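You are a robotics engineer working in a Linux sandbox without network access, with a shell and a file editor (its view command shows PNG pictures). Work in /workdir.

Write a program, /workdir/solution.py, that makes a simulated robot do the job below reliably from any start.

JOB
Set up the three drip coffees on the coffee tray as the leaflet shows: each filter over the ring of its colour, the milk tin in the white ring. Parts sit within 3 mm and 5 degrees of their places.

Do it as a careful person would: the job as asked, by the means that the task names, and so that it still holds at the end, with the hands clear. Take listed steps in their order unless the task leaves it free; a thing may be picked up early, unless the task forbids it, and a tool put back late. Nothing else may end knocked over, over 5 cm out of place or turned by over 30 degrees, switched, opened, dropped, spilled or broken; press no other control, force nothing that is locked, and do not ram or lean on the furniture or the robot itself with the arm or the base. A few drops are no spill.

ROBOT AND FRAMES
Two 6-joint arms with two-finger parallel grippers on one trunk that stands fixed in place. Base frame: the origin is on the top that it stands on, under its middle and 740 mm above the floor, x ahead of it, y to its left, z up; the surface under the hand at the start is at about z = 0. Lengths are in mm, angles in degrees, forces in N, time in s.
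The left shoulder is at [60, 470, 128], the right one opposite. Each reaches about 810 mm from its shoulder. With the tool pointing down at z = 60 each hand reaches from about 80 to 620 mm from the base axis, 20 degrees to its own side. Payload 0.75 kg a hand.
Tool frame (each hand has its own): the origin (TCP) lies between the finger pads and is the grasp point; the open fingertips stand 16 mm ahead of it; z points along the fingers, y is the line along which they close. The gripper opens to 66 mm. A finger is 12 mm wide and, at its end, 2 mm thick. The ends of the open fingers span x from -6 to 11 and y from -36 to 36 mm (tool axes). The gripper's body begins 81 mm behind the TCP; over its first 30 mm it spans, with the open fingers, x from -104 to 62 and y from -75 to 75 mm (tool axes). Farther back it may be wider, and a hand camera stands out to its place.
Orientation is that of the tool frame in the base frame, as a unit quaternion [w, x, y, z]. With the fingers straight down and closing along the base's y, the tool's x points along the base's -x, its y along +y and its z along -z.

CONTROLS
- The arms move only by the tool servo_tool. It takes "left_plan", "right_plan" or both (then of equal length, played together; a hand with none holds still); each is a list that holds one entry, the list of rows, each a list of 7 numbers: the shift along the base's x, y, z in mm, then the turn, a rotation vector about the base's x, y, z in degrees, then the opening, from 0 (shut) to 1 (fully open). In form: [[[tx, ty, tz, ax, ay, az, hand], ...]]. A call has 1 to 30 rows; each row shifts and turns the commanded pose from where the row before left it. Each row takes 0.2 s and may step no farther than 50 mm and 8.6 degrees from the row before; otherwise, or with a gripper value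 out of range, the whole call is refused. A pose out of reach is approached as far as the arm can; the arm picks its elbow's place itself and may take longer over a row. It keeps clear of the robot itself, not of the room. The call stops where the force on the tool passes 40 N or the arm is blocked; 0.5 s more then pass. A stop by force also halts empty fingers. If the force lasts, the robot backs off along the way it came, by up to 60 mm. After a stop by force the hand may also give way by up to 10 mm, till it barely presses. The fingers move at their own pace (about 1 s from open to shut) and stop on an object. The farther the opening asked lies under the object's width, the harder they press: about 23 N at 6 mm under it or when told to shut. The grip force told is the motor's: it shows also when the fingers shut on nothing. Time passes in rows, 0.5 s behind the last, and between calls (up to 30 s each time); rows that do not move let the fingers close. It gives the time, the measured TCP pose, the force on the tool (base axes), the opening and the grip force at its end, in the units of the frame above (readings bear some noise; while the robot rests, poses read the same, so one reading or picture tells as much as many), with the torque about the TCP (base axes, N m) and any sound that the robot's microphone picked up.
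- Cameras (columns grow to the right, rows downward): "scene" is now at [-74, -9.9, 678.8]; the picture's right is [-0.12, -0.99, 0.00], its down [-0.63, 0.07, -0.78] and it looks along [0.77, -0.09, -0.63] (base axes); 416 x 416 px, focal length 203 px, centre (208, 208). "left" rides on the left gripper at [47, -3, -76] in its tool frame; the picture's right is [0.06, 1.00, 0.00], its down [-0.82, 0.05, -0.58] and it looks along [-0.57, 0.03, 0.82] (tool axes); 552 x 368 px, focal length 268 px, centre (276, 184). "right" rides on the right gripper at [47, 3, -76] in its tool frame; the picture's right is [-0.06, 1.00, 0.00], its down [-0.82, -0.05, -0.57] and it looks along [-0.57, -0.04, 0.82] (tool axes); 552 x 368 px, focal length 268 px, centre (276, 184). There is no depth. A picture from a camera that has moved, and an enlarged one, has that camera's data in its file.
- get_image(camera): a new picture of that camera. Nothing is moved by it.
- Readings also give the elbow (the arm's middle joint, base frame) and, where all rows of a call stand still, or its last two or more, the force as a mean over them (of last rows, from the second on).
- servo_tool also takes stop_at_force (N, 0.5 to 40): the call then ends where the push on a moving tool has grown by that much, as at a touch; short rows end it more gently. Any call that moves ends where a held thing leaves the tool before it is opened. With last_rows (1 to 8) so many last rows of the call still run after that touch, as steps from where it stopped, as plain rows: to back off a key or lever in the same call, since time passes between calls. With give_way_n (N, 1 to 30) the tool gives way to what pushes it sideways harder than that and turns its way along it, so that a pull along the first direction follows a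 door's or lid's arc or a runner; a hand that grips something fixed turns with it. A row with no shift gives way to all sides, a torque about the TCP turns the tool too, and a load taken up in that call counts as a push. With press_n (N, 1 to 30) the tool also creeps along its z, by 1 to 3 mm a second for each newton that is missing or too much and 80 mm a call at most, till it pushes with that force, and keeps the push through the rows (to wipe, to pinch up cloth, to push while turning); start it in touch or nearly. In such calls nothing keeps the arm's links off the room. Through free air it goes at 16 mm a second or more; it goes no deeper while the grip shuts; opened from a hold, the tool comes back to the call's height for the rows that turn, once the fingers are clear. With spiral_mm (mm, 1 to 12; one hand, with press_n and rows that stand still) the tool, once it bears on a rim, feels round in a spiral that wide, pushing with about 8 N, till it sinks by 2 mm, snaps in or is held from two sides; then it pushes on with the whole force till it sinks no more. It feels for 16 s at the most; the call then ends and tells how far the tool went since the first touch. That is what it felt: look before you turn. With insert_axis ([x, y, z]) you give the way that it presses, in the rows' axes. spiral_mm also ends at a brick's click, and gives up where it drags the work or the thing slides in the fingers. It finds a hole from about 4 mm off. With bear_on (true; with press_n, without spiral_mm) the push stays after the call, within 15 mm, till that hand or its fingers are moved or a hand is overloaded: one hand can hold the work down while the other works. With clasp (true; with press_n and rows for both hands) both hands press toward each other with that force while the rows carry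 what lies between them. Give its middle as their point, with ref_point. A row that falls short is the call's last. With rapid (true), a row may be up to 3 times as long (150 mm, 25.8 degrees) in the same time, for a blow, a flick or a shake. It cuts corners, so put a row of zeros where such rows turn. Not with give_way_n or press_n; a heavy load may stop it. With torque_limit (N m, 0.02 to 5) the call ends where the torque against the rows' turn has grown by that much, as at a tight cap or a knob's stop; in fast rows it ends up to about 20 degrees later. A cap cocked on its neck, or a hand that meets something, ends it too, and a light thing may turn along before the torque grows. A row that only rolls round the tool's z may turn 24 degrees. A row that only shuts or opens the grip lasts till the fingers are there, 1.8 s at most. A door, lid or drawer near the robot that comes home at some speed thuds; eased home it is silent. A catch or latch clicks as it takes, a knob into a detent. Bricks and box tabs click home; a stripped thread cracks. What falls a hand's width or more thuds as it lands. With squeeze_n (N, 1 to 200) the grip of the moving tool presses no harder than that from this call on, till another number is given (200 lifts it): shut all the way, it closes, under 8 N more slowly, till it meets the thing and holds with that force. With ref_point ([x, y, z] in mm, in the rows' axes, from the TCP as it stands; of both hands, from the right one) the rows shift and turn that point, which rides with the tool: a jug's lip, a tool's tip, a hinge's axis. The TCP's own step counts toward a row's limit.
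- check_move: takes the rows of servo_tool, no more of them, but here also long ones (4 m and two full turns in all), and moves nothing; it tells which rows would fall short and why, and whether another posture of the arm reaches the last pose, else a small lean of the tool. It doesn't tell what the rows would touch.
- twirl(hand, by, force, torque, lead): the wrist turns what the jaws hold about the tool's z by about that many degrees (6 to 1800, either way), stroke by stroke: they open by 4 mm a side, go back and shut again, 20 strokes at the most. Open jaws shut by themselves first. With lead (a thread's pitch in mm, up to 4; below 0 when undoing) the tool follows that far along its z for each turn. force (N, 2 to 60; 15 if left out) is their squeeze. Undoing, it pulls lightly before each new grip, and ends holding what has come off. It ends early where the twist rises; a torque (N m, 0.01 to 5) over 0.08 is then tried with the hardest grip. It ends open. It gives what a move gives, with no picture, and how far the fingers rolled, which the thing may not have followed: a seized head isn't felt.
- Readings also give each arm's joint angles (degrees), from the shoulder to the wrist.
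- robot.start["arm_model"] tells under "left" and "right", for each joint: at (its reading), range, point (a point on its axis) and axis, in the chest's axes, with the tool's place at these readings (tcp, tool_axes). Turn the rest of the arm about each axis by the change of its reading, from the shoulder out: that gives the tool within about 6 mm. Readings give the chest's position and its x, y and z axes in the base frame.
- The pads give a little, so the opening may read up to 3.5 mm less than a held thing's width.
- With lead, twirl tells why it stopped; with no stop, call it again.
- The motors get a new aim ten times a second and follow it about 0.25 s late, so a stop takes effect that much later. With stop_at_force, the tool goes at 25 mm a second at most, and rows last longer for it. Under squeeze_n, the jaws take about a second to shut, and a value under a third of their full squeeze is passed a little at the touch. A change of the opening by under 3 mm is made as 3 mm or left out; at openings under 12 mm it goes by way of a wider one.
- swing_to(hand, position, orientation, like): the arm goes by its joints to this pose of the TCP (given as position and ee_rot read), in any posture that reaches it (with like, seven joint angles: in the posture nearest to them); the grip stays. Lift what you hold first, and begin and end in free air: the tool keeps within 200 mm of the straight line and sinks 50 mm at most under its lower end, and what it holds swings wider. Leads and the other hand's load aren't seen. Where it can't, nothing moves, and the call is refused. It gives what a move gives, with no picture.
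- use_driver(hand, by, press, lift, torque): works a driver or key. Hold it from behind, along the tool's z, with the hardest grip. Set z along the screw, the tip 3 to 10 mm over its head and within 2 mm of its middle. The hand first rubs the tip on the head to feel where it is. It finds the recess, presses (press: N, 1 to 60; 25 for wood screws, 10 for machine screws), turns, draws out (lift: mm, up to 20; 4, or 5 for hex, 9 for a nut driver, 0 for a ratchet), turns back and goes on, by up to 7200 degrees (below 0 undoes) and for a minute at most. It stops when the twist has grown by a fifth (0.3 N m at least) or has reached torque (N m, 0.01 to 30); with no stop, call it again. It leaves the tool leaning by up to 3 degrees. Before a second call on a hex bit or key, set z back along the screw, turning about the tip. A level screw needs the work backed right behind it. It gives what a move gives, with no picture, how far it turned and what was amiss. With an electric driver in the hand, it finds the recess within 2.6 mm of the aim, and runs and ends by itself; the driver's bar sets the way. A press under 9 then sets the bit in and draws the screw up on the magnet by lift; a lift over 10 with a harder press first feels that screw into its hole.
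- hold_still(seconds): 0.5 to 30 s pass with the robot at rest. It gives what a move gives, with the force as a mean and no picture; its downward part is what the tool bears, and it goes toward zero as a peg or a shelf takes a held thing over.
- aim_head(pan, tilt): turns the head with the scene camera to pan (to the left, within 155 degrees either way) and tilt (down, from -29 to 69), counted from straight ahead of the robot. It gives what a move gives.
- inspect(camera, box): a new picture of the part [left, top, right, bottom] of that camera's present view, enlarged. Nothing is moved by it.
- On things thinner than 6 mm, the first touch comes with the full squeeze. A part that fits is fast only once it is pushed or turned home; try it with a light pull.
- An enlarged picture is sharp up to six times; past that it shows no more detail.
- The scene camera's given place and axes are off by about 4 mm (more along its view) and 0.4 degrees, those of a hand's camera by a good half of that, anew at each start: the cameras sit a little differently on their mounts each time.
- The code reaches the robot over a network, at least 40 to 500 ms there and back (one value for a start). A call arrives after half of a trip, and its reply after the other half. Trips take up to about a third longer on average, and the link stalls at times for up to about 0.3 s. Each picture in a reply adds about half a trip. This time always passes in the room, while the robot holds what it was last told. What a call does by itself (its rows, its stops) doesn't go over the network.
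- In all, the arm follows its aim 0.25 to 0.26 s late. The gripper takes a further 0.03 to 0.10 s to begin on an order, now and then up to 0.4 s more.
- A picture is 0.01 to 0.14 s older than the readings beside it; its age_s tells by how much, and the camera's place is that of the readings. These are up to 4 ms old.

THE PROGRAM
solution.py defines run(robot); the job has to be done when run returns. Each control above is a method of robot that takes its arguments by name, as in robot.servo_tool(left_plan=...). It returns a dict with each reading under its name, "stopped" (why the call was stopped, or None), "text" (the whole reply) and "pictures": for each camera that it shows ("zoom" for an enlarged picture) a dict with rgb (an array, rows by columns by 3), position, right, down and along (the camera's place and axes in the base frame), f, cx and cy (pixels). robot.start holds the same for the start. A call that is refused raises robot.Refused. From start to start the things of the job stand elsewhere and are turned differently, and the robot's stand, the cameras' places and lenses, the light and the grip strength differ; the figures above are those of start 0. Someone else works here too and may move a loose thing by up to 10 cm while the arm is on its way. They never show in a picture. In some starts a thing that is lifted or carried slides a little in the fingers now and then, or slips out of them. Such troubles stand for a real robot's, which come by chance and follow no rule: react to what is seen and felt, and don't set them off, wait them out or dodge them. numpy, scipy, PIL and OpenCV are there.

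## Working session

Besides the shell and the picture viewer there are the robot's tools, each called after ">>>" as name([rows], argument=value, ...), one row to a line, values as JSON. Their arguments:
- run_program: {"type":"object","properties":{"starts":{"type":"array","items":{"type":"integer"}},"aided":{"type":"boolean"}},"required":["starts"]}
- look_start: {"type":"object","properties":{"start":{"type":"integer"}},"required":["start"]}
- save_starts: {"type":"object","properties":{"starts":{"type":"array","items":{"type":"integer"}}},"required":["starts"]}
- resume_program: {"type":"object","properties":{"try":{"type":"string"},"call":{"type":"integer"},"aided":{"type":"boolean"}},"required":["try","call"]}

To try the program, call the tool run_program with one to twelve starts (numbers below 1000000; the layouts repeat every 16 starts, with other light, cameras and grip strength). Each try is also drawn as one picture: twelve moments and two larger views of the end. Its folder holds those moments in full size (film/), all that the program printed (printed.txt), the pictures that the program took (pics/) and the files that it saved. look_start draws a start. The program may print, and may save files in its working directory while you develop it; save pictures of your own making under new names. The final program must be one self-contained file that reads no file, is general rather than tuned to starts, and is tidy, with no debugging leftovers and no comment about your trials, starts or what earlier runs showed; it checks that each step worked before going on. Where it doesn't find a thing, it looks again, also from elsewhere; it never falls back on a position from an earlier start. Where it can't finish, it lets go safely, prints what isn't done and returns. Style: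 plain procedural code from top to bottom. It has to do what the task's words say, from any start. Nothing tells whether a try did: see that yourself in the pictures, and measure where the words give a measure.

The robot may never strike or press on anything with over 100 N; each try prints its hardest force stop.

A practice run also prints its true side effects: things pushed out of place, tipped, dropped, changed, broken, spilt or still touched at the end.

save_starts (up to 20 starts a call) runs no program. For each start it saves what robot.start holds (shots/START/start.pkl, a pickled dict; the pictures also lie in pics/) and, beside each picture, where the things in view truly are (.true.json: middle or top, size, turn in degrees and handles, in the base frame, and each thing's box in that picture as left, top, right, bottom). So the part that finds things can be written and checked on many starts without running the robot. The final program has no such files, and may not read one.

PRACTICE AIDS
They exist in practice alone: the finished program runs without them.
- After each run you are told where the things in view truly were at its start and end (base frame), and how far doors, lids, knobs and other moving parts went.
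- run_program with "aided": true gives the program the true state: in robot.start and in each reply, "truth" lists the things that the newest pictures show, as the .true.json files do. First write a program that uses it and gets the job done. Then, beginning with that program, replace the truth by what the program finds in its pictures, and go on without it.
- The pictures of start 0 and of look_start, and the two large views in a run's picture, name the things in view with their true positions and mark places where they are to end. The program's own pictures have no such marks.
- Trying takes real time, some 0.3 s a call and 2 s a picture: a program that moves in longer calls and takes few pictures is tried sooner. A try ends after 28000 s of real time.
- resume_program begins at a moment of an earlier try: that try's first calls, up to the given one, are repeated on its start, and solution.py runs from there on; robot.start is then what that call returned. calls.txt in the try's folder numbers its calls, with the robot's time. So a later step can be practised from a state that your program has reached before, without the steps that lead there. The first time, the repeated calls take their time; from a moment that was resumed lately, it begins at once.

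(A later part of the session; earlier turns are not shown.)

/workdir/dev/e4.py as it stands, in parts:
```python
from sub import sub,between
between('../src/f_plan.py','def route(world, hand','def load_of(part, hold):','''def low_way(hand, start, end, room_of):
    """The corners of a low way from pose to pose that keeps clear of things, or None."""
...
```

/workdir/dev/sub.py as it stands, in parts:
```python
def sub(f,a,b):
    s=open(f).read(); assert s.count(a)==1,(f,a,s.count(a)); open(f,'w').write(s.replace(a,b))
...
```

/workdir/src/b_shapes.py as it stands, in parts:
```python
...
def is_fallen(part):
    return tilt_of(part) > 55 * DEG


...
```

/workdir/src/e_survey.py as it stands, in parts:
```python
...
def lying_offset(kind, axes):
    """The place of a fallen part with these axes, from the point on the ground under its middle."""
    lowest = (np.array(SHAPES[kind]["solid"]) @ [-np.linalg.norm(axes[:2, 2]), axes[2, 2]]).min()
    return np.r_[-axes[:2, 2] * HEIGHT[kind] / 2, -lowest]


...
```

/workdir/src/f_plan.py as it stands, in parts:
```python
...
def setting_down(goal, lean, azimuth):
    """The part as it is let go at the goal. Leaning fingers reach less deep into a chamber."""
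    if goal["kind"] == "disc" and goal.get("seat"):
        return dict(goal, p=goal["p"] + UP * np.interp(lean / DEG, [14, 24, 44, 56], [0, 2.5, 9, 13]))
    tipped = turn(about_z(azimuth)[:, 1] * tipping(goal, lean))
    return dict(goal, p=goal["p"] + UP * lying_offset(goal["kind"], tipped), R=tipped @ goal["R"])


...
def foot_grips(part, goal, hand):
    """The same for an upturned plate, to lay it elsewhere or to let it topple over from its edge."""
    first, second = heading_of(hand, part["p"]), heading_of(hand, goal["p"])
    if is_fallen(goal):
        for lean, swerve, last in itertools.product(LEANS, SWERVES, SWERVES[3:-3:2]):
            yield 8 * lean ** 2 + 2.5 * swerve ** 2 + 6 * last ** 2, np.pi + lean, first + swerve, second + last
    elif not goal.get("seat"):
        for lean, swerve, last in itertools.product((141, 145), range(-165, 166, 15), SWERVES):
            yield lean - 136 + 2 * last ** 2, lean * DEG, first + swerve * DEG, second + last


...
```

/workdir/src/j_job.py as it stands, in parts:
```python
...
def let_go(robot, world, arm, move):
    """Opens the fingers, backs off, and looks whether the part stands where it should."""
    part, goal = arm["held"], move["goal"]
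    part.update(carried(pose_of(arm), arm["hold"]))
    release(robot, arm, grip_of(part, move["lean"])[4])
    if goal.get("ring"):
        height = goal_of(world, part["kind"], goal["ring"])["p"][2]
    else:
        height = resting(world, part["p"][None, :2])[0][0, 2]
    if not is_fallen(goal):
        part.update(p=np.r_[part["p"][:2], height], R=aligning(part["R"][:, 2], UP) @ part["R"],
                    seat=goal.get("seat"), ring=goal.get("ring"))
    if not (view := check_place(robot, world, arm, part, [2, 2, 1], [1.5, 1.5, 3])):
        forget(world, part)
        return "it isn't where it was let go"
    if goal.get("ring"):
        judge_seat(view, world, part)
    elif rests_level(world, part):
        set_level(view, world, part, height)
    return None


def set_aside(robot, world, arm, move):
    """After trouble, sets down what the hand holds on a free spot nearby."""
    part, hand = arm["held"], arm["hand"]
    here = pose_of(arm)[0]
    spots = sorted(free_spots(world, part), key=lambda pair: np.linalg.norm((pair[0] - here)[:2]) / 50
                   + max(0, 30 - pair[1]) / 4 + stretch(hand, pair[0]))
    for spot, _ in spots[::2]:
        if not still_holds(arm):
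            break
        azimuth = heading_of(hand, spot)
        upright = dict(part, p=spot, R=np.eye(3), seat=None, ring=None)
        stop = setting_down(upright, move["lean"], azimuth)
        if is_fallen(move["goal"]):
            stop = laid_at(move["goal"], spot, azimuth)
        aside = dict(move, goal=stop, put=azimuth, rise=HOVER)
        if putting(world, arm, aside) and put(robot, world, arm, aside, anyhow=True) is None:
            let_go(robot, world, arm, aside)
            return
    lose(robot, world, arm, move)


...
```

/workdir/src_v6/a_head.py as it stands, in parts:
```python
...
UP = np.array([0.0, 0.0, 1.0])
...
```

```bash
cd /workdir/dev; cat > e1.py <<'EOF'
from sub import *
sub('../src/f_plan.py','''    return dict(goal, p=goal["p"] + UP * lying_offset(goal["kind"], tipped), R=tipped @ goal["R"])
''','''    return dict(goal, p=goal["p"] + UP * lying_offset(goal["kind"], tipped), R=tipped @ goal["R"],
                stays_lying=is_fallen(goal))
''')
sub('../src/f_plan.py','''            yield 8 * lean ** 2 + 2.5 * swerve ** 2 + 6 * last ** 2, np.pi + lean, first + swerve, second + last
''','''            effort = 8 * lean ** 2 + 2.5 * swerve ** 2 + 6 * last ** 2
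            yield effort, np.pi + lean, first + swerve, second + last
''')
sub('../src/j_job.py','''    if not is_fallen(goal):
        part.update(p=np.r_''','''    if not goal.get("stays_lying"):
        part.update(p=np.r_''')
sub('../src/j_job.py','''        if is_fallen(move["goal"]):
''','''        if move["goal"].get("stays_lying"):
''')
EOF
python e1.py; cd ..; cat src/h_look.py
```

```text
# ---------------------------------------------------------------- looking with a hand

HAND_REACHES = (7, 5, 3, 2, 1.5, 1.5)


def find_mount(arm, picture):
    """Where the hand's camera truly sits on the tool, by how it sees the open fingers."""
    view = view_of(picture)
    view["p"], view["R"] = hold_of(arm["read"], view)
    fingers = dict(new_part("fingers", None, [0, 0, 0]), lines=FINGER_LINES)
    steps = np.c_[view["R"].T * [[0.6], [0.6], [1.5]], np.zeros((3, 3))]
    twist, _ = best_twist(view, *visible_outline(view, fingers, []),
                          twist_grid((steps[0], 12), (steps[1], 12), (steps[2], 6)), np.zeros(3), 1.2)
    shift_body(view, -twist, np.zeros(3))
    share, _ = fit([(view, fingers)], [loose([view], 3, 0.3, [0, 0, 10])], [], (3, 2, 1.5))[0]
    return share, (view["p"], view["R"])


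def carried(pose, hold):
    """The place and axes of something that rides with the tool."""
    return {"p": pose[0] + pose[1] @ hold[0], "R": pose[1] @ hold[1]}


def hand_view(arm, picture):
    view = dict(view_of(picture), **carried(pose_of(arm), arm["mount"]))
    position, axes = arm["mount"]
    view["blocks"] = gripper_blocks((-position @ axes, axes.T), arm["width"], 1.5, False)
    return view


def fade_nearby_error(arm):
    """Lets go of the error that held only where the hand last looked from."""
    position = pose_of(arm)[0]
    kept = 0.95 * np.exp(-np.linalg.norm(position - arm["looked_from"]) / 150)
    arm["looked_from"] = position
    arm["errors"][NEARBY] *= kept
    arm["spread"][NEARBY] *= kept
    arm["spread"][:, NEARBY] *= kept
    arm["spread"][NEARBY, NEARBY] += (1 - kept ** 2) * np.diag(ERROR_SIZES[NEARBY] ** 2)


def error_slopes(arm):
    """How the tool's true pose changes with each of the arm's errors."""
    pose = pose_of(arm)
    return np.array([twist_between(pose, true_pose(arm["hand"], arm["q"], arm["errors"] + step))
                     / step.sum() for step in np.diag(0.01 * ERROR_SIZES)]).T


def overall_share(support):
    return sum(share * count for share, count in support) / (sum(count for _, count in support) + 20)


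def unsure_ways(view, points, spread, pivot):
    """The hand's spread as six twists, and by how many pixels each moves the points, largest first."""
    sample = points[::len(points) // 60 + 1]
    slopes = np.array([(project(view, pivot + (sample - pivot) @ turn(step[3:]).T + step[:3])
                        - project(view, sample)).ravel() / 1e-4 for step in 1e-4 * np.eye(6)]).T
    root = np.linalg.cholesky(spread)
    _, sizes, ways = np.linalg.svd(slopes @ root / np.sqrt(len(sample)), full_matrices=False)
    return ways @ root.T, sizes


def fitted_twist(view, parts, spread, pivot, twist):
    """Fits the hand from that twist on. Returns the share of the outlines found, and the twist."""
    trial = dict(view)
    shift_body(trial, twist, pivot)
    hand = {"bodies": [trial], "pivot": pivot, "prior": np.linalg.inv(spread), "twist": twist}
    support = fit([(trial, part) for part in parts], [hand], parts, HAND_REACHES)
    return overall_share(support), hand["twist"]


def rough_twist(view, parts, riders, spread, pivot):
    """The twist of the hand, within its spread, that lays the known things on the edges.

    While the hand is very unsure, a fit can settle on a wrong pose; so it is begun anew
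    from all around for as long as that makes it better.
    """
    outlines = [visible_outline(view, part, parts + riders) for part in parts]
    points, tangents = (np.vstack(each) for each in zip(*outlines))
    if len(points) < 30:
        return np.zeros(6)
    ways, sizes = unsure_ways(view, points, spread, pivot)
    axes = [(way * 3 / count, count) for way, size, most in zip(ways, sizes, (22, 22, 5, 3))
            if (count := min(most, int(1.5 * size)))]
    if not axes:
        return np.zeros(6)
    twist = -best_twist(view, points, tangents, twist_grid(*axes), pivot, 1.5)[0]
    hops = [side * way * min(2, 5 / size) for way, size in zip(ways[2:], sizes[2:]) if size > 1
            for side in (1, -1)]
    share = 0
    while hops:
        results = [fitted_twist(view, parts, spread, pivot, twist + hop) for hop in [0] + hops]
        better, onward = max(results, key=lambda result: result[0])
        if better < share + 0.02:
            break
        share, twist = better, onward
    return twist


def in_sight(view, parts, farthest):
    middles = np.array([middle_of(part) for part in parts])
    depths = (middles - view["p"]) @ view["R"][:, 2]
    seen = inside(view, project(view, middles), -80) & (depths > 20) & (depths < farthest)
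    return [part for part, shows in zip(parts, seen) if shows]


def between_pads(part, pose):
    """The unknown for a held part: it can shift and swing along the pads, but hardly across."""
    unknown = loose([part], [3, 0.6, 3], [1.5, 4, 1.5], pose[0] + 10 * pose[1][:, 2])
    frame = np.kron(np.eye(2), pose[1])
    unknown["prior"] = frame @ unknown["prior"] @ frame.T
    return unknown


def follow_handles(view, part, others):
    """Turns a chamber about its axis, by up to 25 degrees, till its handles lie on their edges."""
    for degrees, count in ((1.5, 16), (0.4, 6)):
        points, tangents = visible_outline(view, part, others, 1.0)
        own = np.linalg.norm(((points - part["p"]) @ part["R"])[:, :2], axis=1) > 30
        if own.sum() < 15:
            return
        twists = twist_grid((np.r_[0, 0, 0, degrees * DEG * part["R"][:, 2]], count))
        twist, score = best_twist(view, points[own], tangents[own], twists, part["p"], 1.2)
        if score < 0.2:
            return
        shift_body(part, twist, part["p"])


def find_held(view, part, pose, others):
    """Fits the held part; if it isn't where it was, searches along the pads. Returns its share."""
    share, _ = fit([(view, part)], [between_pads(part, pose)], others)[0]
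    pivot, (x, y, z) = pose[0] + 10 * pose[1][:, 2], pose[1].T
    twists = twist_grid((np.r_[x, 0, 0, 0], 10), (np.r_[z, 0, 0, 0], 12),
                        (np.r_[0, 0, 0, 2 * DEG * y], 10))
    before = dict(part)
    for swung, enough in ((0, 0.7), (35, 0.5), (-35, 0.5)):
        if share >= enough:
            break
        trial = dict(before)
        shift_body(trial, np.r_[0, 0, 0, swung * DEG * y], pivot)
        points, tangents = visible_outline(view, trial, others)
        if len(points) > 10:
            shift_body(trial, best_twist(view, points, tangents, twists, pivot, 2.0)[0], pivot)
        better, count = fit([(view, trial)], [between_pads(trial, pose)], others)[0]
        if better > share + 0.1 and count > 30:
            part.update(p=trial["p"], R=trial["R"])
            share = better
    if part["kind"] == "chamber":
        follow_handles(view, part, others)
    return share


def find_again(view, part, others):
    """Searches a finger's width around a part's place, also for it tipped. Returns its share."""
    trial = dict(part)
    pixel = np.linalg.norm(middle_of(part) - view["p"]) / view["f"]
    for shift, degrees in ((3.0, 5.0), (1.0, 2.0)):
        points, tangents = visible_outline(view, trial, others)
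        if len(points) < 20:
            return 0
        pivot = points.mean(0)
        twists = tilts_and_shifts(trial, [(shift, 4), (shift, 4), (shift, 3)], degrees, 3)
        blur = max(1.0, round(0.6 * shift / pixel))
        shift_body(trial, best_twist(view, points, tangents, twists, pivot, blur)[0], pivot)
    share, _ = fit([(view, trial)], [loose([trial], 3, 3, pivot)], others, (3, 2, 1.5, 1.5))[0]
    if share > max(0.5, part.get("share", 0) + 0.1):
        part.update(p=trial["p"], R=trial["R"], share=share)
    return part.get("share", 0)


def look(robot, world, arm, watched=None, shift=1.0, degrees=0.2):
    """Takes a picture with the hand and learns from it where the hand truly is.

    The held part and the watched one are fitted too, the latter as far as the shift and
    the degrees allow. Both get "share", the share of their outline that was found, and
    the view that is returned gets that share for all that stands in sight. What should
    show but doesn't is marked as doubted.
    """
    fade_nearby_error(arm)
    picture = robot.get_image(camera=arm["hand"])["pictures"][arm["hand"]]
    view, pose, held = hand_view(arm, picture), pose_of(arm), arm["held"]
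    riders = [view]
    if held:
        held.update(carried(pose, arm["hold"]))
        held["share"] = find_held(view, held, pose, standing(world, held))
        arm["hold"] = hold_of(pose, held)
        riders.append(held)
    if watched:
        watched["share"] = 0
    parts = in_sight(view, standing(world, held), 650)
    if not parts:
        return dict(view, share=0)
    marks = [dict(part) for part in parts]
    slopes = error_slopes(arm)
    spread = slopes @ arm["spread"] @ slopes.T
    hand = {"bodies": riders, "pivot": pose[0], "prior": np.linalg.inv(spread)}
    sightings = [(view, mark) for mark in marks]
    hand["twist"] = rough_twist(view, marks, riders[1:], spread, pose[0])
    for body in riders:
        shift_body(body, hand["twist"], pose[0])
    unknowns = [loose([mark], shift, degrees, mark["p"]) if part is watched
                else loose([mark], [0.5, 0.5, 0.3], 0.2, mark["p"]) for part, mark in zip(parts, marks)]
    support = fit(sightings, [hand] + unknowns, marks + riders[1:], HAND_REACHES)
    found = overall_share(support)
    if found > 0.3:
        gain = arm["spread"] @ slopes.T @ hand["prior"]
        arm["errors"] += gain @ hand["twist"]
        arm["spread"] -= gain @ (spread - hand["spread"]) @ gain.T
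        for part, mark, (share, count) in zip(parts, marks, support):
            if part is watched:
                part["share"] = share
                if share > 0.35:
                    part.update(p=mark["p"], R=mark["R"])
            elif share < 0.2 and count > 45:
                part["doubted"] = True
    if held:
        held.update(carried(pose_of(arm), arm["hold"]))
    return dict(view, share=found, **carried(pose_of(arm), arm["mount"]))


def check_place(robot, world, arm, part, shift, degrees):
    """Looks at a part at rest and corrects its place. Returns the view if it was found."""
    view = look(robot, world, arm, part, shift, degrees)
    if part["share"] < (0.4 if part["kind"] == "disc" and part.get("seat") else 0.6):
        find_again(view, part, standing(world, part))
    if part["kind"] == "chamber" and part["share"] > 0.4:
        if not part.get("handles"):
            turn_handles(view, part, standing(world, part))
        follow_handles(view, part, standing(world, part))
    if part["kind"] == "tin" and part["share"] > 0.4 and is_fallen(part):
        read_label(view, part, standing(world, part))
    part["share"] += tint_credit(view, part)
    return view if part["share"] > 0.4 else None


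def overlooking(hand, place, distance, height, swerve=0):
    """A pose from which the hand's camera has the place in sight, so far out from the shoulder."""
    heading = heading_of(hand, place)
    position = SHOULDER[hand] * [1, 1, 0] + about_z(heading) @ [distance, 0, height]
    axes = pointing(heading + swerve * DEG, max(0, distance - 400) / 4 * DEG)
    return leaned(hand, (position, axes), 20)


def get_bearings(robot, world, arm):
    """Finds the camera's mount, then the arm's errors from two high views of the tray.

    Returns whether the hand made out the things on the table.
    """
    hand, tray = arm["hand"], world["tray"]["p"]
    own_side = tray + 0.45 * (SHOULDER[hand] - tray) * [0, 1, 0]
    best, good = -1, 0
    for place, distance, height, swerve in ((own_side, 400, 210, 0), (tray, 480, 215, 8),
                                            (tray, 440, 240, -8), (own_side, 450, 180, 0)):
        if not travel(robot, world, arm, overlooking(hand, place, distance, height, swerve)):
            continue
        if best < 0.8:
            share, mount = find_mount(arm, robot.get_image(camera=hand)["pictures"][hand])
            if share > best:
                best, arm["mount"] = share, mount
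        good += look(robot, world, arm)["share"] > 0.3
        if good == 2:
            break
    return good > 0
```

```bash
cd /workdir; cat dev/build.sh; dev/build.sh dev/x_log.py; python dev/lint.py 105; python -c "import ast;ast.parse(open('solution.py').read())"; cp -r src src_v7; cd dev; OMP_NUM_THREADS=1 timeout 500 python t66.py "range(0,4)" 2>&1 | tail -8
```

```text
#!/bin/bash
# dev/build.sh [extra files]: solution.py = src parts + extras
cd /workdir
cat src/[a-y]_*.py "$@" > solution.py
python3 -m py_compile solution.py && echo built $(wc -l < solution.py) lines
built 2609 lines
unused run
dups []
no docstring ['note_reading']
0 t19 n20 di(655,-61)>(484,-12) r44 c23 | di(484,-12)>(375,321) l28 c9 | liT(550,325)>(484,-12) l24 c16 | liT(484,-12)>(557,-361) r19 c10 | PUSH di[ 568. -262.]
1 t52 n21 chR(398,44)>(375,59) l8 c13 | liT(685,133)>(483,-114) l48 c31 | liT(483,-114)>(555,-444) r8 c5 | PUSH liR[651. -14.] | liR(650,-13)>(483,-114) r48 c27 | liR(483,-114)>(465,-444) r8 c6
2 t23 n18 liT(509,236)>(478,-20) l28 c15 | liT(478,-20)>(387,-280) r19 c9
3 t26 n18 PUSH liR[678.  62.] | liT(550,318)>(488,-32) l32 c15 | liT(488,-32)>(400,-400) r19 c8 | liR(677,61)>red l61 c27
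```

>>> run_program(starts=[137,143,151,152,153,154,155,156,157,158,159,160])

```text
start 137: the program ran to its end; ended at 876 s after 576 calls; force stops 0; side effects: none; picture: runs/028_start137/film.png
truly, at the start (base frame, mm): coffee tray middle [482.0, -20.0, 21.0], turned 90.0 degrees; small drip glass middle [368.0, -454.0, 40.0], turned 47.0 degrees; red drip plate middle [482.0, -293.0, 17.0], turned 9.0 degrees; red filter chamber middle [400.0, 201.0, 39.0], turned 49.0 degrees; coffee press disc middle [680.0, -86.0, 20.0], turned 65.0 degrees; red filter lid middle [672.0, 66.0, 20.0], turned 70.0 degrees; small drip glass middle [387.0, -336.0, 48.0], turned 0.0 degrees; gold drip plate middle [502.0, 139.0, 17.0], turned 90.0 degrees; gold filter chamber middle [397.0, -179.0, 39.0], turned 180.0 degrees; coffee press disc middle [607.0, -277.0, 24.0], turned 90.0 degrees; gold filter lid middle [607.0, -375.0, 23.0], turned 90.0 degrees; small drip glass middle [558.0, 365.0, 48.0], turned -20.0 degrees; teal drip plate middle [607.0, -179.0, 17.0], turned 90.0 degrees; teal filter chamber middle [485.0, -416.0, 39.0], turned -169.0 degrees; coffee press disc middle [607.0, 237.0, 24.0], turned 90.0 degrees; teal filter lid middle [529.0, 250.0, 23.0], turned 148.0 degrees
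truly, at the end (base frame, mm): coffee tray middle [482.0, -20.0, 21.0], turned 90.0 degrees; red drip plate middle [430.0, -72.0, 105.0], turned 34.0 degrees; red filter chamber middle [431.0, -72.0, 135.0], turned 89.0 degrees; red filter lid middle [430.0, -72.0, 175.0], turned 55.0 degrees; small drip glass middle [430.0, -72.0, 62.0], turned 25.0 degrees; gold drip plate middle [430.0, 32.0, 105.0], turned 76.0 degrees; gold filter chamber middle [431.0, 32.0, 135.0], turned -90.0 degrees; gold filter lid middle [430.0, 32.0, 175.0], turned 134.0 degrees; small drip glass middle [429.0, 33.0, 62.0], turned -61.0 degrees; teal drip plate middle [534.0, -72.0, 105.0], turned 102.0 degrees; teal filter chamber middle [534.0, -73.0, 135.0], turned -90.0 degrees; teal filter lid middle [534.0, -73.0, 175.0], turned 88.0 degrees; orange t-shirt middle [313.0, 508.0, 32.0], its own corners (two of the hem, then the upper outer ends) [[317.0, 429.0, 1.0], [309.0, 501.0, 1.0], [411.0, 557.0, 1.0], [236.0, 453.0, 1.0]], the middle of its top edge [336.0, 592.0, 5.0], 20% lying open
The teal lid: it isn't where it was.
The three coffees and the tin are set up.

start 143: the program ran to its end; ended at 875 s after 550 calls; force stops 0; side effects: none; picture: runs/028_start143/film.png
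truly, at the start (base frame, mm): coffee tray middle [481.0, -18.0, 21.0], turned 90.0 degrees; small drip glass middle [377.0, -395.0, 48.0], turned 125.0 degrees; red drip plate middle [501.0, -275.0, 17.0], turned 90.0 degrees; red filter chamber middle [396.0, 141.0, 39.0], turned 180.0 degrees; coffee press disc middle [501.0, -177.0, 24.0], turned 90.0 degrees; red filter lid middle [672.0, 63.0, 20.0], turned -162.0 degrees; small drip glass middle [396.0, -275.0, 48.0], turned 90.0 degrees; gold drip plate middle [501.0, 141.0, 17.0], turned 90.0 degrees; gold filter chamber middle [396.0, -177.0, 39.0], turned 180.0 degrees; coffee press disc middle [606.0, -275.0, 24.0], turned 90.0 degrees; gold filter lid middle [621.0, -355.0, 23.0], turned 147.0 degrees; small drip glass middle [437.0, 237.0, 48.0], turned -126.0 degrees; teal drip plate middle [606.0, -177.0, 17.0], turned 90.0 degrees; teal filter chamber middle [500.0, -373.0, 39.0], turned 180.0 degrees; coffee press disc middle [644.0, 234.0, 24.0], turned 87.0 degrees; teal filter lid middle [587.0, 361.0, 23.0], turned -114.0 degrees
truly, at the end (base frame, mm): coffee tray middle [481.0, -18.0, 21.0], turned 90.0 degrees; red drip plate middle [427.0, -69.0, 105.0], turned 129.0 degrees; red filter chamber middle [428.0, -70.0, 135.0], turned 90.0 degrees; red filter lid middle [428.0, -69.0, 175.0], turned 175.0 degrees; small drip glass middle [428.0, -70.0, 62.0], turned 114.0 degrees; gold drip plate middle [429.0, 34.0, 105.0], turned 70.0 degrees; gold filter chamber middle [429.0, 34.0, 135.0], turned -90.0 degrees; gold filter lid middle [429.0, 34.0, 175.0], turned -172.0 degrees; small drip glass middle [428.0, 34.0, 62.0], turned -144.0 degrees; teal drip plate middle [533.0, -70.0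, 105.0], turned 101.0 degrees; teal filter chamber middle [534.0, -70.0, 135.0], turned -90.0 degrees; teal filter lid middle [533.0, -70.0, 175.0], turned -132.0 degrees; orange t-shirt middle [313.0, 508.0, 32.0], its own corners (two of the hem, then the upper outer ends) [[317.0, 429.0, 1.0], [309.0, 501.0, 1.0], [411.0, 557.0, 1.0], [236.0, 453.0, 1.0]], the middle of its top edge [336.0, 592.0, 5.0], 20% lying open
The glass: it isn't where it was.
The three coffees and the tin are set up.

start 151: the program ran to its end; ended at 802 s after 521 calls; force stops 0; side effects: none; picture: runs/028_start151/film.png
truly, at the start (base frame, mm): coffee tray middle [482.0, -20.0, 21.0], turned 90.0 degrees; small drip glass middle [365.0, -443.0, 44.0], turned -145.0 degrees; red drip plate middle [502.0, -277.0, 17.0], turned 90.0 degrees; red filter chamber middle [361.0, 181.0, 39.0], turned -73.0 degrees; coffee press disc middle [502.0, -179.0, 24.0], turned 90.0 degrees; red filter lid middle [638.0, 159.0, 23.0], turned 34.0 degrees; small drip glass middle [376.0, -279.0, 48.0], turned 177.0 degrees; gold drip plate middle [502.0, 139.0, 17.0], turned 90.0 degrees; gold filter chamber middle [382.0, -178.0, 39.0], turned -82.0 degrees; coffee press disc middle [592.0, -290.0, 24.0], turned -81.0 degrees; gold filter lid middle [618.0, -446.0, 15.0], turned -123.0 degrees; small drip glass middle [470.0, 240.0, 48.0], turned -75.0 degrees; teal drip plate middle [660.0, -137.0, 17.0], turned 149.0 degrees; teal filter chamber middle [506.0, -413.0, 39.0], turned -24.0 degrees; coffee press disc middle [684.0, 291.0, 20.0], turned -36.0 degrees; teal filter lid middle [551.0, 326.0, 23.0], turned 90.0 degrees
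truly, at the end (base frame, mm): coffee tray middle [482.0, -20.0, 21.0], turned 90.0 degrees; small drip glass middle [533.0, -73.0, 62.0], turned -110.0 degrees; red drip plate middle [430.0, -73.0, 105.0], turned 113.0 degrees; red filter chamber middle [430.0, -73.0, 135.0], turned -90.0 degrees; red filter lid middle [430.0, -73.0, 175.0], turned 7.0 degrees; small drip glass middle [431.0, -72.0, 62.0], turned -168.0 degrees; gold drip plate middle [430.0, 32.0, 105.0], turned 77.0 degrees; gold filter chamber middle [430.0, 32.0, 135.0], turned -91.0 degrees; gold filter lid middle [430.0, 32.0, 175.0], turned -72.0 degrees; small drip glass middle [430.0, 32.0, 62.0], turned -95.0 degrees; teal drip plate middle [533.0, -72.0, 105.0], turned 153.0 degrees; teal filter chamber middle [534.0, -73.0, 135.0], turned 90.0 degrees; teal filter lid middle [534.0, -72.0, 175.0], turned 66.0 degrees; orange t-shirt middle [313.0, 508.0, 32.0], its own corners (two of the hem, then the upper outer ends) [[317.0, 429.0, 1.0], [309.0, 501.0, 1.0], [411.0, 557.0, 1.0], [236.0, 453.0, 1.0]], the middle of its top edge [336.0, 592.0, 5.0], 20% lying open
The three coffees and the tin are set up.

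start 152: the program ran to its end; ended at 958 s after 577 calls; force stops 0; side effects: none; picture: runs/028_start152/film.png
truly, at the start (base frame, mm): coffee tray middle [482.0, -20.0, 21.0], turned 90.0 degrees; small drip glass middle [380.0, -436.0, 45.0], turned -63.0 degrees; red drip plate middle [502.0, -277.0, 17.0], turned 90.0 degrees; red filter chamber middle [397.0, 139.0, 39.0], turned 180.0 degrees; coffee press disc middle [536.0, -166.0, 24.0], turned 173.0 degrees; red filter lid middle [661.0, -23.0, 23.0], turned 41.0 degrees; small drip glass middle [401.0, -321.0, 48.0], turned -81.0 degrees; gold drip plate middle [502.0, 139.0, 17.0], turned 90.0 degrees; gold filter chamber middle [397.0, -179.0, 39.0], turned 180.0 degrees; coffee press disc middle [607.0, -277.0, 24.0], turned 90.0 degrees; gold filter lid middle [617.0, -415.0, 23.0], turned 132.0 degrees; small drip glass middle [549.0, 373.0, 48.0], turned -161.0 degrees; teal drip plate middle [671.0, -159.0, 14.0], turned -152.0 degrees; teal filter chamber middle [492.0, -450.0, 31.0], turned -93.0 degrees; coffee press disc middle [655.0, 300.0, 24.0], turned 138.0 degrees; teal filter lid middle [502.0, 237.0, 23.0], turned 90.0 degrees
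truly, at the end (base frame, mm): coffee tray middle [482.0, -20.0, 21.0], turned 90.0 degrees; small drip glass middle [534.0, -72.0, 62.0], turned -33.0 degrees; red drip plate middle [429.0, -72.0, 105.0], turned 118.0 degrees; red filter chamber middle [429.0, -72.0, 135.0], turned 90.0 degrees; coffee press disc middle [535.0, -72.0, 142.0], turned -180.0 degrees; red filter lid middle [429.0, -72.0, 175.0], turned 20.0 degrees; small drip glass middle [431.0, -73.0, 62.0], turned -57.0 degrees; gold drip plate middle [429.0, 33.0, 105.0], turned 70.0 degrees; gold filter chamber middle [429.0, 32.0, 135.0], turned -89.0 degrees; coffee press disc middle [428.0, -73.0, 142.0], turned 119.0 degrees; gold filter lid middle [430.0, 32.0, 175.0], turned -180.0 degrees; small drip glass middle [431.0, 32.0, 62.0], turned 160.0 degrees; teal drip plate middle [534.0, -73.0, 105.0], turned -140.0 degrees; teal filter chamber middle [534.0, -72.0, 135.0], turned -90.0 degrees; coffee press disc middle [430.0, 31.0, 142.0], turned 104.0 degrees; teal filter lid middle [534.0, -72.0, 175.0], turned 63.0 degrees
The three coffees and the tin are set up.

start 153: the program ran to its end; ended at 1125 s after 584 calls; force stops 0; side effects: none; picture: runs/028_start153/film.png
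truly, at the start (base frame, mm): coffee tray middle [482.0, -20.0, 21.0], turned 90.0 degrees; small drip glass middle [368.0, -454.0, 40.0], turned 47.0 degrees; red drip plate middle [482.0, -293.0, 17.0], turned 9.0 degrees; red filter chamber middle [400.0, 201.0, 39.0], turned 49.0 degrees; coffee press disc middle [680.0, -86.0, 20.0], turned 65.0 degrees; red filter lid middle [672.0, 66.0, 20.0], turned 70.0 degrees; small drip glass middle [387.0, -336.0, 48.0], turned 0.0 degrees; gold drip plate middle [502.0, 139.0, 17.0], turned 90.0 degrees; gold filter chamber middle [397.0, -179.0, 39.0], turned 180.0 degrees; coffee press disc middle [607.0, -277.0, 24.0], turned 90.0 degrees; gold filter lid middle [607.0, -375.0, 23.0], turned 90.0 degrees; small drip glass middle [558.0, 365.0, 48.0], turned -20.0 degrees; teal drip plate middle [607.0, -179.0, 17.0], turned 90.0 degrees; teal filter chamber middle [485.0, -416.0, 39.0], turned -169.0 degrees; coffee press disc middle [607.0, 237.0, 24.0], turned 90.0 degrees; teal filter lid middle [529.0, 250.0, 23.0], turned 148.0 degrees
truly, at the end (base frame, mm): coffee tray middle [482.0, -20.0, 21.0], turned 90.0 degrees; red drip plate middle [430.0, -72.0, 105.0], turned 35.0 degrees; red filter chamber middle [430.0, -73.0, 135.0], turned 87.0 degrees; red filter lid middle [429.0, -72.0, 175.0], turned 56.0 degrees; small drip glass middle [430.0, -72.0, 62.0], turned 25.0 degrees; gold drip plate middle [430.0, 32.0, 105.0], turned 75.0 degrees; gold filter chamber middle [430.0, 32.0, 135.0], turned -90.0 degrees; gold filter lid middle [430.0, 31.0, 175.0], turned 134.0 degrees; small drip glass middle [430.0, 32.0, 62.0], turned -58.0 degrees; teal drip plate middle [534.0, -72.0, 105.0],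 turned 97.0 degrees; teal filter chamber middle [534.0, -73.0, 135.0], turned -90.0 degrees; teal filter lid middle [534.0, -72.0, 175.0], turned 77.0 degrees; orange t-shirt middle [313.0, 508.0, 32.0], its own corners (two of the hem, then the upper outer ends) [[317.0, 429.0, 1.0], [309.0, 501.0, 1.0], [411.0, 557.0, 1.0], [236.0, 453.0, 1.0]], the middle of its top edge [336.0, 592.0, 5.0], 20% lying open
The three coffees and the tin are set up.

start 154: the program ran to its end; ended at 988 s after 580 calls; force stops 0; side effects: none; picture: runs/028_start154/film.png
truly, at the start (base frame, mm): coffee tray middle [482.0, -70.0, 21.0], turned 90.0 degrees; small drip glass middle [397.0, -425.0, 48.0], turned 90.0 degrees; red drip plate middle [512.0, -334.0, 17.0], turned 105.0 degrees; red filter chamber middle [397.0, 89.0, 39.0], turned 180.0 degrees; coffee press disc middle [673.0, -154.0, 22.0], turned 115.0 degrees; red filter lid middle [653.0, 45.0, 23.0], turned 4.0 degrees; small drip glass middle [397.0, -327.0, 48.0], turned 90.0 degrees; gold drip plate middle [502.0, 89.0, 17.0], turned 90.0 degrees; gold filter chamber middle [396.0, -254.0, 39.0], turned 175.0 degrees; coffee press disc middle [626.0, -390.0, 24.0], turned 61.0 degrees; gold filter lid middle [591.0, -499.0, 15.0], turned 49.0 degrees; small drip glass middle [317.0, 259.0, 44.0], turned 48.0 degrees; teal drip plate middle [628.0, -293.0, 17.0], turned 170.0 degrees; teal filter chamber middle [480.0, -468.0, 39.0], turned 105.0 degrees; coffee press disc middle [417.0, 204.0, 24.0], turned -4.0 degrees; teal filter lid middle [502.0, 187.0, 23.0], turned 90.0 degrees
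truly, at the end (base frame, mm): coffee tray middle [482.0, -70.0, 21.0], turned 90.0 degrees; red drip plate middle [431.0, -122.0, 105.0], turned 156.0 degrees; red filter chamber middle [431.0, -121.0, 135.0], turned -90.0 degrees; red filter lid middle [430.0, -122.0, 175.0], turned -10.0 degrees; small drip glass middle [430.0, -122.0, 62.0], turned 94.0 degrees; gold drip plate middle [430.0, -18.0, 105.0], turned 78.0 degrees; gold filter chamber middle [430.0, -18.0, 135.0], turned -90.0 degrees; gold filter lid middle [429.0, -18.0, 175.0], turned 102.0 degrees; small drip glass middle [430.0, -17.0, 62.0], turned 35.0 degrees; teal drip plate middle [534.0, -123.0, 105.0], turned -172.0 degrees; teal filter chamber middle [534.0, -122.0, 135.0], turned 89.0 degrees; teal filter lid middle [533.0, -122.0, 175.0], turned 63.0 degrees; orange t-shirt middle [313.0, 458.0, 32.0], its own corners (two of the hem, then the upper outer ends) [[317.0, 379.0, 1.0], [309.0, 451.0, 1.0], [411.0, 507.0, 1.0], [236.0, 403.0, 1.0]], the middle of its top edge [336.0, 542.0, 5.0], 20% lying open
The three coffees and the tin are set up.

start 155: the program ran to its end; ended at 1053 s after 741 calls; force stops 0; side effects: none; picture: runs/028_start155/film.png
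truly, at the start (base frame, mm): coffee tray middle [490.0, -24.0, 21.0], turned 90.0 degrees; small drip glass middle [384.0, -413.0, 48.0], turned 6.0 degrees; red drip plate middle [529.0, -289.0, 17.0], turned -77.0 degrees; red filter chamber middle [406.0, 135.0, 39.0], turned 180.0 degrees; coffee press disc middle [485.0, 138.0, 24.0], turned 88.0 degrees; red filter lid middle [608.0, 150.0, 23.0], turned -76.0 degrees; small drip glass middle [403.0, -281.0, 48.0], turned 90.0 degrees; gold drip plate middle [663.0, -21.0, 17.0], turned -149.0 degrees; gold filter chamber middle [404.0, -183.0, 39.0], turned 180.0 degrees; coffee press disc middle [613.0, -282.0, 24.0], turned 90.0 degrees; gold filter lid middle [612.0, -380.0, 23.0], turned 90.0 degrees; small drip glass middle [364.0, 242.0, 48.0], turned -52.0 degrees; teal drip plate middle [614.0, -184.0, 17.0], turned 90.0 degrees; teal filter chamber middle [517.0, -412.0, 39.0], turned 171.0 degrees; coffee press disc middle [559.0, 369.0, 24.0], turned 165.0 degrees; teal filter lid middle [597.0, 257.0, 23.0], turned -154.0 degrees
truly, at the end (base frame, mm): coffee tray middle [490.0, -24.0, 21.0], turned 90.0 degrees; small drip glass middle [542.0, -77.0, 62.0], turned -150.0 degrees; red drip plate middle [437.0, -77.0, 105.0], turned -53.0 degrees; red filter chamber middle [438.0, -76.0, 135.0], turned 87.0 degrees; red filter lid middle [438.0, -77.0, 175.0], turned -102.0 degrees; small drip glass middle [437.0, -77.0, 62.0], turned 107.0 degrees; gold drip plate middle [439.0, 29.0, 105.0], turned -105.0 degrees; gold filter chamber middle [438.0, 28.0, 135.0], turned -90.0 degrees; gold filter lid middle [439.0, 28.0, 175.0], turned 132.0 degrees; small drip glass middle [438.0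, 28.0, 62.0], turned -65.0 degrees; teal drip plate middle [542.0, -77.0, 105.0], turned 101.0 degrees; teal filter chamber middle [542.0, -78.0, 135.0], turned -90.0 degrees; teal filter lid middle [542.0, -77.0, 175.0], turned -180.0 degrees; orange t-shirt middle [313.0, 508.0, 32.0], its own corners (two of the hem, then the upper outer ends) [[317.0, 429.0, 1.0], [309.0, 501.0, 1.0], [411.0, 557.0, 1.0], [236.0, 453.0, 1.0]], the middle of its top edge [336.0, 592.0, 5.0], 20% lying open
The glass: it slipped out.
The disc: it slipped out.
The three coffees and the tin are set up.

start 156: the program ran to its end; ended at 875 s after 497 calls; force stops 0; side effects: none; picture: runs/028_start156/film.png
truly, at the start (base frame, mm): coffee tray middle [482.0, -20.0, 21.0], turned 90.0 degrees; small drip glass middle [360.0, -408.0, 48.0], turned -169.0 degrees; red drip plate middle [502.0, -277.0, 17.0], turned 90.0 degrees; red filter chamber middle [390.0, 150.0, 39.0], turned 16.0 degrees; coffee press disc middle [523.0, -196.0, 24.0], turned -100.0 degrees; red filter lid middle [651.0, 34.0, 23.0], turned 22.0 degrees; small drip glass middle [397.0, -277.0, 48.0], turned 90.0 degrees; gold drip plate middle [502.0, 139.0, 17.0], turned 90.0 degrees; gold filter chamber middle [397.0, -179.0, 39.0], turned 180.0 degrees; coffee press disc middle [601.0, -312.0, 24.0], turned -114.0 degrees; small drip glass middle [313.0, 360.0, 44.0], turned 93.0 degrees; teal drip plate middle [674.0, -186.0, 14.0], turned -119.0 degrees; teal filter chamber middle [527.0, -409.0, 39.0], turned -104.0 degrees; coffee press disc middle [590.0, 252.0, 24.0], turned -169.0 degrees; teal filter lid middle [674.0, 228.0, 20.0], turned -76.0 degrees; small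 milk tin middle [581.0, 347.0, 34.0], turned 155.0 degrees
truly, at the end (base frame, mm): coffee tray middle [482.0, -20.0, 21.0], turned 90.0 degrees; small drip glass middle [534.0, -72.0, 62.0], turned -141.0 degrees; red drip plate middle [431.0, -72.0, 105.0], turned 109.0 degrees; red filter chamber middle [430.0, -72.0, 135.0], turned 91.0 degrees; red filter lid middle [429.0, -73.0, 175.0], turned 3.0 degrees; small drip glass middle [430.0, -73.0, 62.0], turned 107.0 degrees; gold drip plate middle [429.0, 33.0, 105.0], turned 76.0 degrees; gold filter chamber middle [430.0, 33.0, 135.0], turned -90.0 degrees; gold filter lid middle [430.0, 32.0, 175.0], turned 7.0 degrees; small drip glass middle [430.0, 32.0, 62.0], turned 66.0 degrees; teal drip plate middle [534.0, -73.0, 105.0], turned -106.0 degrees; teal filter chamber middle [535.0, -72.0, 135.0], turned -90.0 degrees; teal filter lid middle [534.0, -73.0, 175.0], turned -103.0 degrees; orange t-shirt middle [313.0, 508.0, 32.0], its own corners (two of the hem, then the upper outer ends) [[317.0, 429.0, 1.0], [309.0, 501.0, 1.0], [411.0, 557.0, 1.0], [236.0, 453.0, 1.0]], the middle of its top edge [336.0, 592.0, 5.0], 20% lying open; coffee leaflet middle [196.0, -134.0, 133.0], turned 87.0 degrees
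The three coffees and the tin are set up.

start 157: the program ran to its end; ended at 1201 s after 600 calls; force stops 0; side effects: none; picture: runs/028_start157/film.png
truly, at the start (base frame, mm): coffee tray middle [482.0, -70.0, 21.0], turned 90.0 degrees; small drip glass middle [390.0, -495.0, 44.0], turned 121.0 degrees; red drip plate middle [502.0, -327.0, 17.0], turned 90.0 degrees; red filter chamber middle [397.0, 89.0, 39.0], turned 180.0 degrees; coffee press disc middle [502.0, -229.0, 24.0], turned 90.0 degrees; red filter lid middle [672.0, 108.0, 20.0], turned 158.0 degrees; small drip glass middle [412.0, -371.0, 48.0], turned 163.0 degrees; gold drip plate middle [668.0, -38.0, 15.0], turned -159.0 degrees; gold filter chamber middle [371.0, -247.0, 39.0], turned 26.0 degrees; coffee press disc middle [609.0, -352.0, 24.0], turned -178.0 degrees; gold filter lid middle [647.0, -442.0, 23.0], turned 26.0 degrees; small drip glass middle [606.0, 282.0, 48.0], turned 122.0 degrees; teal drip plate middle [671.0, -205.0, 14.0], turned -174.0 degrees; teal filter chamber middle [491.0, -482.0, 37.0], turned 172.0 degrees; coffee press disc middle [558.0, 178.0, 24.0], turned -38.0 degrees; teal filter lid middle [415.0, 198.0, 23.0], turned -179.0 degrees
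truly, at the end (base frame, mm): coffee tray middle [482.0, -70.0, 21.0], turned 90.0 degrees; red drip plate middle [430.0, -122.0, 105.0], turned 115.0 degrees; red filter chamber middle [431.0, -122.0, 135.0], turned -90.0 degrees; red filter lid middle [430.0, -123.0, 175.0], turned 131.0 degrees; small drip glass middle [430.0, -122.0, 62.0], turned -169.0 degrees; gold drip plate middle [430.0, -19.0, 105.0], turned -158.0 degrees; gold filter chamber middle [430.0, -19.0, 135.0], turned 90.0 degrees; gold filter lid middle [429.0, -19.0, 175.0], turned 74.0 degrees; small drip glass middle [430.0, -18.0, 62.0], turned 88.0 degrees; teal drip plate middle [534.0, -122.0, 105.0], turned -161.0 degrees; teal filter chamber middle [534.0, -122.0, 135.0], turned -90.0 degrees; teal filter lid middle [533.0, -123.0, 175.0], turned 139.0 degrees; orange t-shirt middle [313.0, 458.0, 32.0], its own corners (two of the hem, then the upper outer ends) [[317.0, 379.0, 1.0], [309.0, 451.0, 1.0], [411.0, 507.0, 1.0], [236.0, 403.0, 1.0]], the middle of its top edge [336.0, 542.0, 5.0], 20% lying open
The disc: it isn't where it was.
The three coffees and the tin are set up.

start 158: the program ran to its end; ended at 875 s after 552 calls; force stops 0; side effects: none; picture: runs/028_start158/film.png
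truly, at the start (base frame, mm): coffee tray middle [487.0, -26.0, 21.0], turned 89.0 degrees; small drip glass middle [357.0, -396.0, 48.0], turned -137.0 degrees; red drip plate middle [503.0, -284.0, 17.0], turned 89.0 degrees; red filter chamber middle [405.0, 134.0, 39.0], turned 179.0 degrees; coffee press disc middle [677.0, -88.0, 22.0], turned -30.0 degrees; red filter lid middle [655.0, 41.0, 23.0], turned 22.0 degrees; small drip glass middle [408.0, -281.0, 48.0], turned 15.0 degrees; gold drip plate middle [510.0, 132.0, 17.0], turned 89.0 degrees; gold filter chamber middle [400.0, -184.0, 39.0], turned 179.0 degrees; coffee press disc middle [644.0, -333.0, 24.0], turned -139.0 degrees; gold filter lid middle [633.0, -427.0, 23.0], turned 44.0 degrees; small drip glass middle [372.0, 244.0, 48.0], turned -173.0 degrees; teal drip plate middle [610.0, -187.0, 17.0], turned 89.0 degrees; teal filter chamber middle [512.0, -450.0, 31.0], turned -45.0 degrees; coffee press disc middle [609.0, 307.0, 24.0], turned 172.0 degrees; teal filter lid middle [511.0, 230.0, 23.0], turned 89.0 degrees
truly, at the end (base frame, mm): coffee tray middle [487.0, -26.0, 21.0], turned 89.0 degrees; small drip glass middle [434.0, -79.0, 62.0], turned -103.0 degrees; red drip plate middle [435.0, -77.0, 105.0], turned 112.0 degrees; red filter chamber middle [435.0, -78.0, 135.0], turned 89.0 degrees; red filter lid middle [436.0, -79.0, 175.0], turned 23.0 degrees; small drip glass middle [539.0, -79.0, 62.0], turned 26.0 degrees; gold drip plate middle [437.0, 26.0, 105.0], turned 76.0 degrees; gold filter chamber middle [437.0, 27.0, 135.0], turned -91.0 degrees; gold filter lid middle [437.0, 27.0, 175.0], turned 92.0 degrees; small drip glass middle [436.0, 27.0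, 62.0], turned 173.0 degrees; teal drip plate middle [539.0, -79.0, 105.0], turned 104.0 degrees; teal filter chamber middle [540.0, -79.0, 135.0], turned -93.0 degrees; teal filter lid middle [540.0, -79.0, 175.0], turned 38.0 degrees; orange t-shirt middle [313.0, 508.0, 32.0], its own corners (two of the hem, then the upper outer ends) [[317.0, 429.0, 1.0], [309.0, 501.0, 1.0], [411.0, 557.0, 1.0], [236.0, 453.0, 1.0]], the middle of its top edge [336.0, 592.0, 5.0], 20% lying open
The three coffees and the tin are set up.

start 159: the program ran to its end; ended at 846 s after 491 calls; force stops 0; side effects: none; picture: runs/028_start159/film.png
truly, at the start (base frame, mm): coffee tray middle [481.0, -18.0, 21.0], turned 90.0 degrees; small drip glass middle [377.0, -395.0, 48.0], turned 125.0 degrees; red drip plate middle [501.0, -275.0, 17.0], turned 90.0 degrees; red filter chamber middle [396.0, 141.0, 39.0], turned 180.0 degrees; coffee press disc middle [501.0, -177.0, 24.0], turned 90.0 degrees; red filter lid middle [672.0, 63.0, 20.0], turned -162.0 degrees; small drip glass middle [396.0, -275.0, 48.0], turned 90.0 degrees; gold drip plate middle [501.0, 141.0, 17.0], turned 90.0 degrees; gold filter chamber middle [396.0, -177.0, 39.0], turned 180.0 degrees; coffee press disc middle [606.0, -275.0, 24.0], turned 90.0 degrees; gold filter lid middle [621.0, -355.0, 23.0], turned 147.0 degrees; small drip glass middle [437.0, 237.0, 48.0], turned -126.0 degrees; teal drip plate middle [606.0, -177.0, 17.0], turned 90.0 degrees; teal filter chamber middle [500.0, -373.0, 39.0], turned 180.0 degrees; coffee press disc middle [644.0, 234.0, 24.0], turned 87.0 degrees; teal filter lid middle [587.0, 361.0, 23.0], turned -114.0 degrees
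truly, at the end (base frame, mm): coffee tray middle [481.0, -18.0, 21.0], turned 90.0 degrees; red drip plate middle [429.0, -70.0, 105.0], turned 129.0 degrees; red filter chamber middle [428.0, -71.0, 135.0], turned 90.0 degrees; red filter lid middle [429.0, -70.0, 175.0], turned 175.0 degrees; small drip glass middle [429.0, -71.0, 62.0], turned 107.0 degrees; gold drip plate middle [429.0, 35.0, 105.0], turned 69.0 degrees; gold filter chamber middle [429.0, 34.0, 135.0], turned -90.0 degrees; gold filter lid middle [429.0, 34.0, 175.0], turned -173.0 degrees; small drip glass middle [428.0, 34.0, 62.0], turned -145.0 degrees; teal drip plate middle [534.0, -70.0, 105.0], turned 101.0 degrees; teal filter chamber middle [534.0, -71.0, 135.0], turned -90.0 degrees; teal filter lid middle [534.0, -71.0, 175.0], turned -135.0 degrees; orange t-shirt middle [313.0, 508.0, 32.0], its own corners (two of the hem, then the upper outer ends) [[317.0, 429.0, 1.0], [309.0, 501.0, 1.0], [411.0, 557.0, 1.0], [236.0, 453.0, 1.0]], the middle of its top edge [336.0, 592.0, 5.0], 20% lying open
The three coffees and the tin are set up.

start 160: the program ran to its end; ended at 967 s after 536 calls; force stops 0; side effects: none; picture: runs/028_start160/film.png
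truly, at the start (base frame, mm): coffee tray middle [482.0, -20.0, 21.0], turned 90.0 degrees; small drip glass middle [408.0, -449.0, 44.0], turned -159.0 degrees; red drip plate middle [502.0, -277.0, 17.0], turned 90.0 degrees; red filter chamber middle [397.0, 139.0, 39.0], turned 180.0 degrees; coffee press disc middle [653.0, -69.0, 24.0], turned -146.0 degrees; red filter lid middle [590.0, 188.0, 23.0], turned 76.0 degrees; small drip glass middle [375.0, -281.0, 48.0], turned 84.0 degrees; gold drip plate middle [502.0, 139.0, 17.0], turned 90.0 degrees; gold filter chamber middle [397.0, -179.0, 39.0], turned 180.0 degrees; coffee press disc middle [607.0, -277.0, 24.0], turned 90.0 degrees; gold filter lid middle [649.0, -352.0, 23.0], turned 163.0 degrees; small drip glass middle [489.0, 252.0, 48.0], turned -20.0 degrees; teal drip plate middle [607.0, -179.0, 17.0], turned 90.0 degrees; teal filter chamber middle [494.0, -417.0, 39.0], turned 95.0 degrees; coffee press disc middle [682.0, 233.0, 20.0], turned -5.0 degrees; teal filter lid middle [588.0, 324.0, 23.0], turned 67.0 degrees
truly, at the end (base frame, mm): coffee tray middle [482.0, -20.0, 21.0], turned 90.0 degrees; small drip glass middle [535.0, -72.0, 62.0], turned -124.0 degrees; red drip plate middle [430.0, -72.0, 105.0], turned 112.0 degrees; red filter chamber middle [430.0, -72.0, 135.0], turned 90.0 degrees; red filter lid middle [430.0, -73.0, 175.0], turned 48.0 degrees; small drip glass middle [429.0, -72.0, 62.0], turned 100.0 degrees; gold drip plate middle [431.0, 33.0, 105.0], turned 69.0 degrees; gold filter chamber middle [430.0, 34.0, 135.0], turned -89.0 degrees; gold filter lid middle [430.0, 34.0, 175.0], turned -154.0 degrees; small drip glass middle [430.0, 31.0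, 62.0], turned -42.0 degrees; teal drip plate middle [534.0, -73.0, 105.0], turned 102.0 degrees; teal filter chamber middle [533.0, -72.0, 135.0], turned 90.0 degrees; teal filter lid middle [534.0, -72.0, 175.0], turned 12.0 degrees; orange t-shirt middle [313.0, 508.0, 32.0], its own corners (two of the hem, then the upper outer ends) [[317.0, 429.0, 1.0], [309.0, 501.0, 1.0], [411.0, 557.0, 1.0], [236.0, 453.0, 1.0]], the middle of its top edge [336.0, 592.0, 5.0], 20% lying open
The three coffees and the tin are set up.
```

```bash
cd /workdir; cat dev/ev.sh; dev/ev.sh 028_start155 028_start137 028_start143 028_start157 2>&1 | cut -c1-190 | grep -v MOVE | head -90
```

```text
#!/bin/bash
# events of runs, with the move that they belong to
for r in "$@"; do echo "== $r"; awk '/ MOVE /{m=$0; next} /^ *[0-9]+ [A-Z][A-Z]/{if(m!=""&&$2!="END"&&!($2=="FOUND"&&$4=="least")){print m; m=""} print}' /workdir/runs/$r/notes.txt | cut -c1-220; done
== 028_start155
 15 FOUND 16 least 0.74
144 STOPPED servo_tool stopped in row 8 (right hand): the held thing left the tool; the commanded pose is now the measured one
145 FORGET glass: [ 380.3 -413.1   86. ]
147 TROUBLE it slipped out
147 RESURVEY
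199 FOUND []
199 FOUND [('glass:', [341.0, -521.0, 27.0], [-0.24, -0.97, 0.06], 0.92)]
496 STOPPED servo_tool stopped in row 6 (left hand): the held thing left the tool; the commanded pose is now the measured one
497 FORGET disc: [558.4 371.9  24.5]
499 TROUBLE it slipped out
499 RESURVEY
551 FOUND [('disc:', [558.0, 371.0, 24.0], [0.0, 0.0, 1.0], 0.89)]
688 RESURVEY
741 END cpu 119
== 028_start137
 13 FOUND 16 least 0.60
 45 AGAIN lid:teal 0.03>0.03 [0. 0. 0.] [0. 0. 0.]
 45 FORGET lid:teal [528.1 243.6   8. ]
 45 TROUBLE it isn't where it was
 45 RESURVEY
 79 FOUND [('lid:teal', [470.0, 271.0, 23.0], [-0.0, -0.0, 1.0], 0.97)]
146 AGAIN glass: 0.57>0.57 [0. 0. 0.] [0. 0. 0.]
171 AGAIN glass: 0.58>0.58 [0. 0. 0.] [0. 0. 0.]
309 AGAIN chamber:gold 0.47>0.47 [0. 0. 0.] [0. 0. 0.]
354 REDO off [ 0.9 -0.3] dz -0.6 tilt 0.6 yaw -14.6 is turned
541 RESURVEY
576 END cpu 87
== 028_start143
 15 FOUND 16 least 0.63
102 AGAIN glass: 0.10>0.10 [0. 0. 0.] [0. 0. 0.]
102 FORGET glass: [ 396.  -272.6    8. ]
102 TROUBLE it isn't where it was
102 RESURVEY
154 FOUND [('glass:', [409.0, -324.0, 48.0], [0.0, 0.0, 1.0], 0.91)]
497 RESURVEY
550 END cpu 69
== 028_start157
 13 FOUND 16 least 0.54
392 AGAIN disc: 0.04>0.04 [0. 0. 0.] [0. 0. 0.]
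392 FORGET disc: [555.6 179.8   8. ]
392 TROUBLE it isn't where it was
392 RESURVEY
426 FOUND [('disc:', [517.0, 130.0, 24.0], [-0.0, -0.0, 1.0], 1.09)]
565 RESURVEY
600 END cpu 126
```

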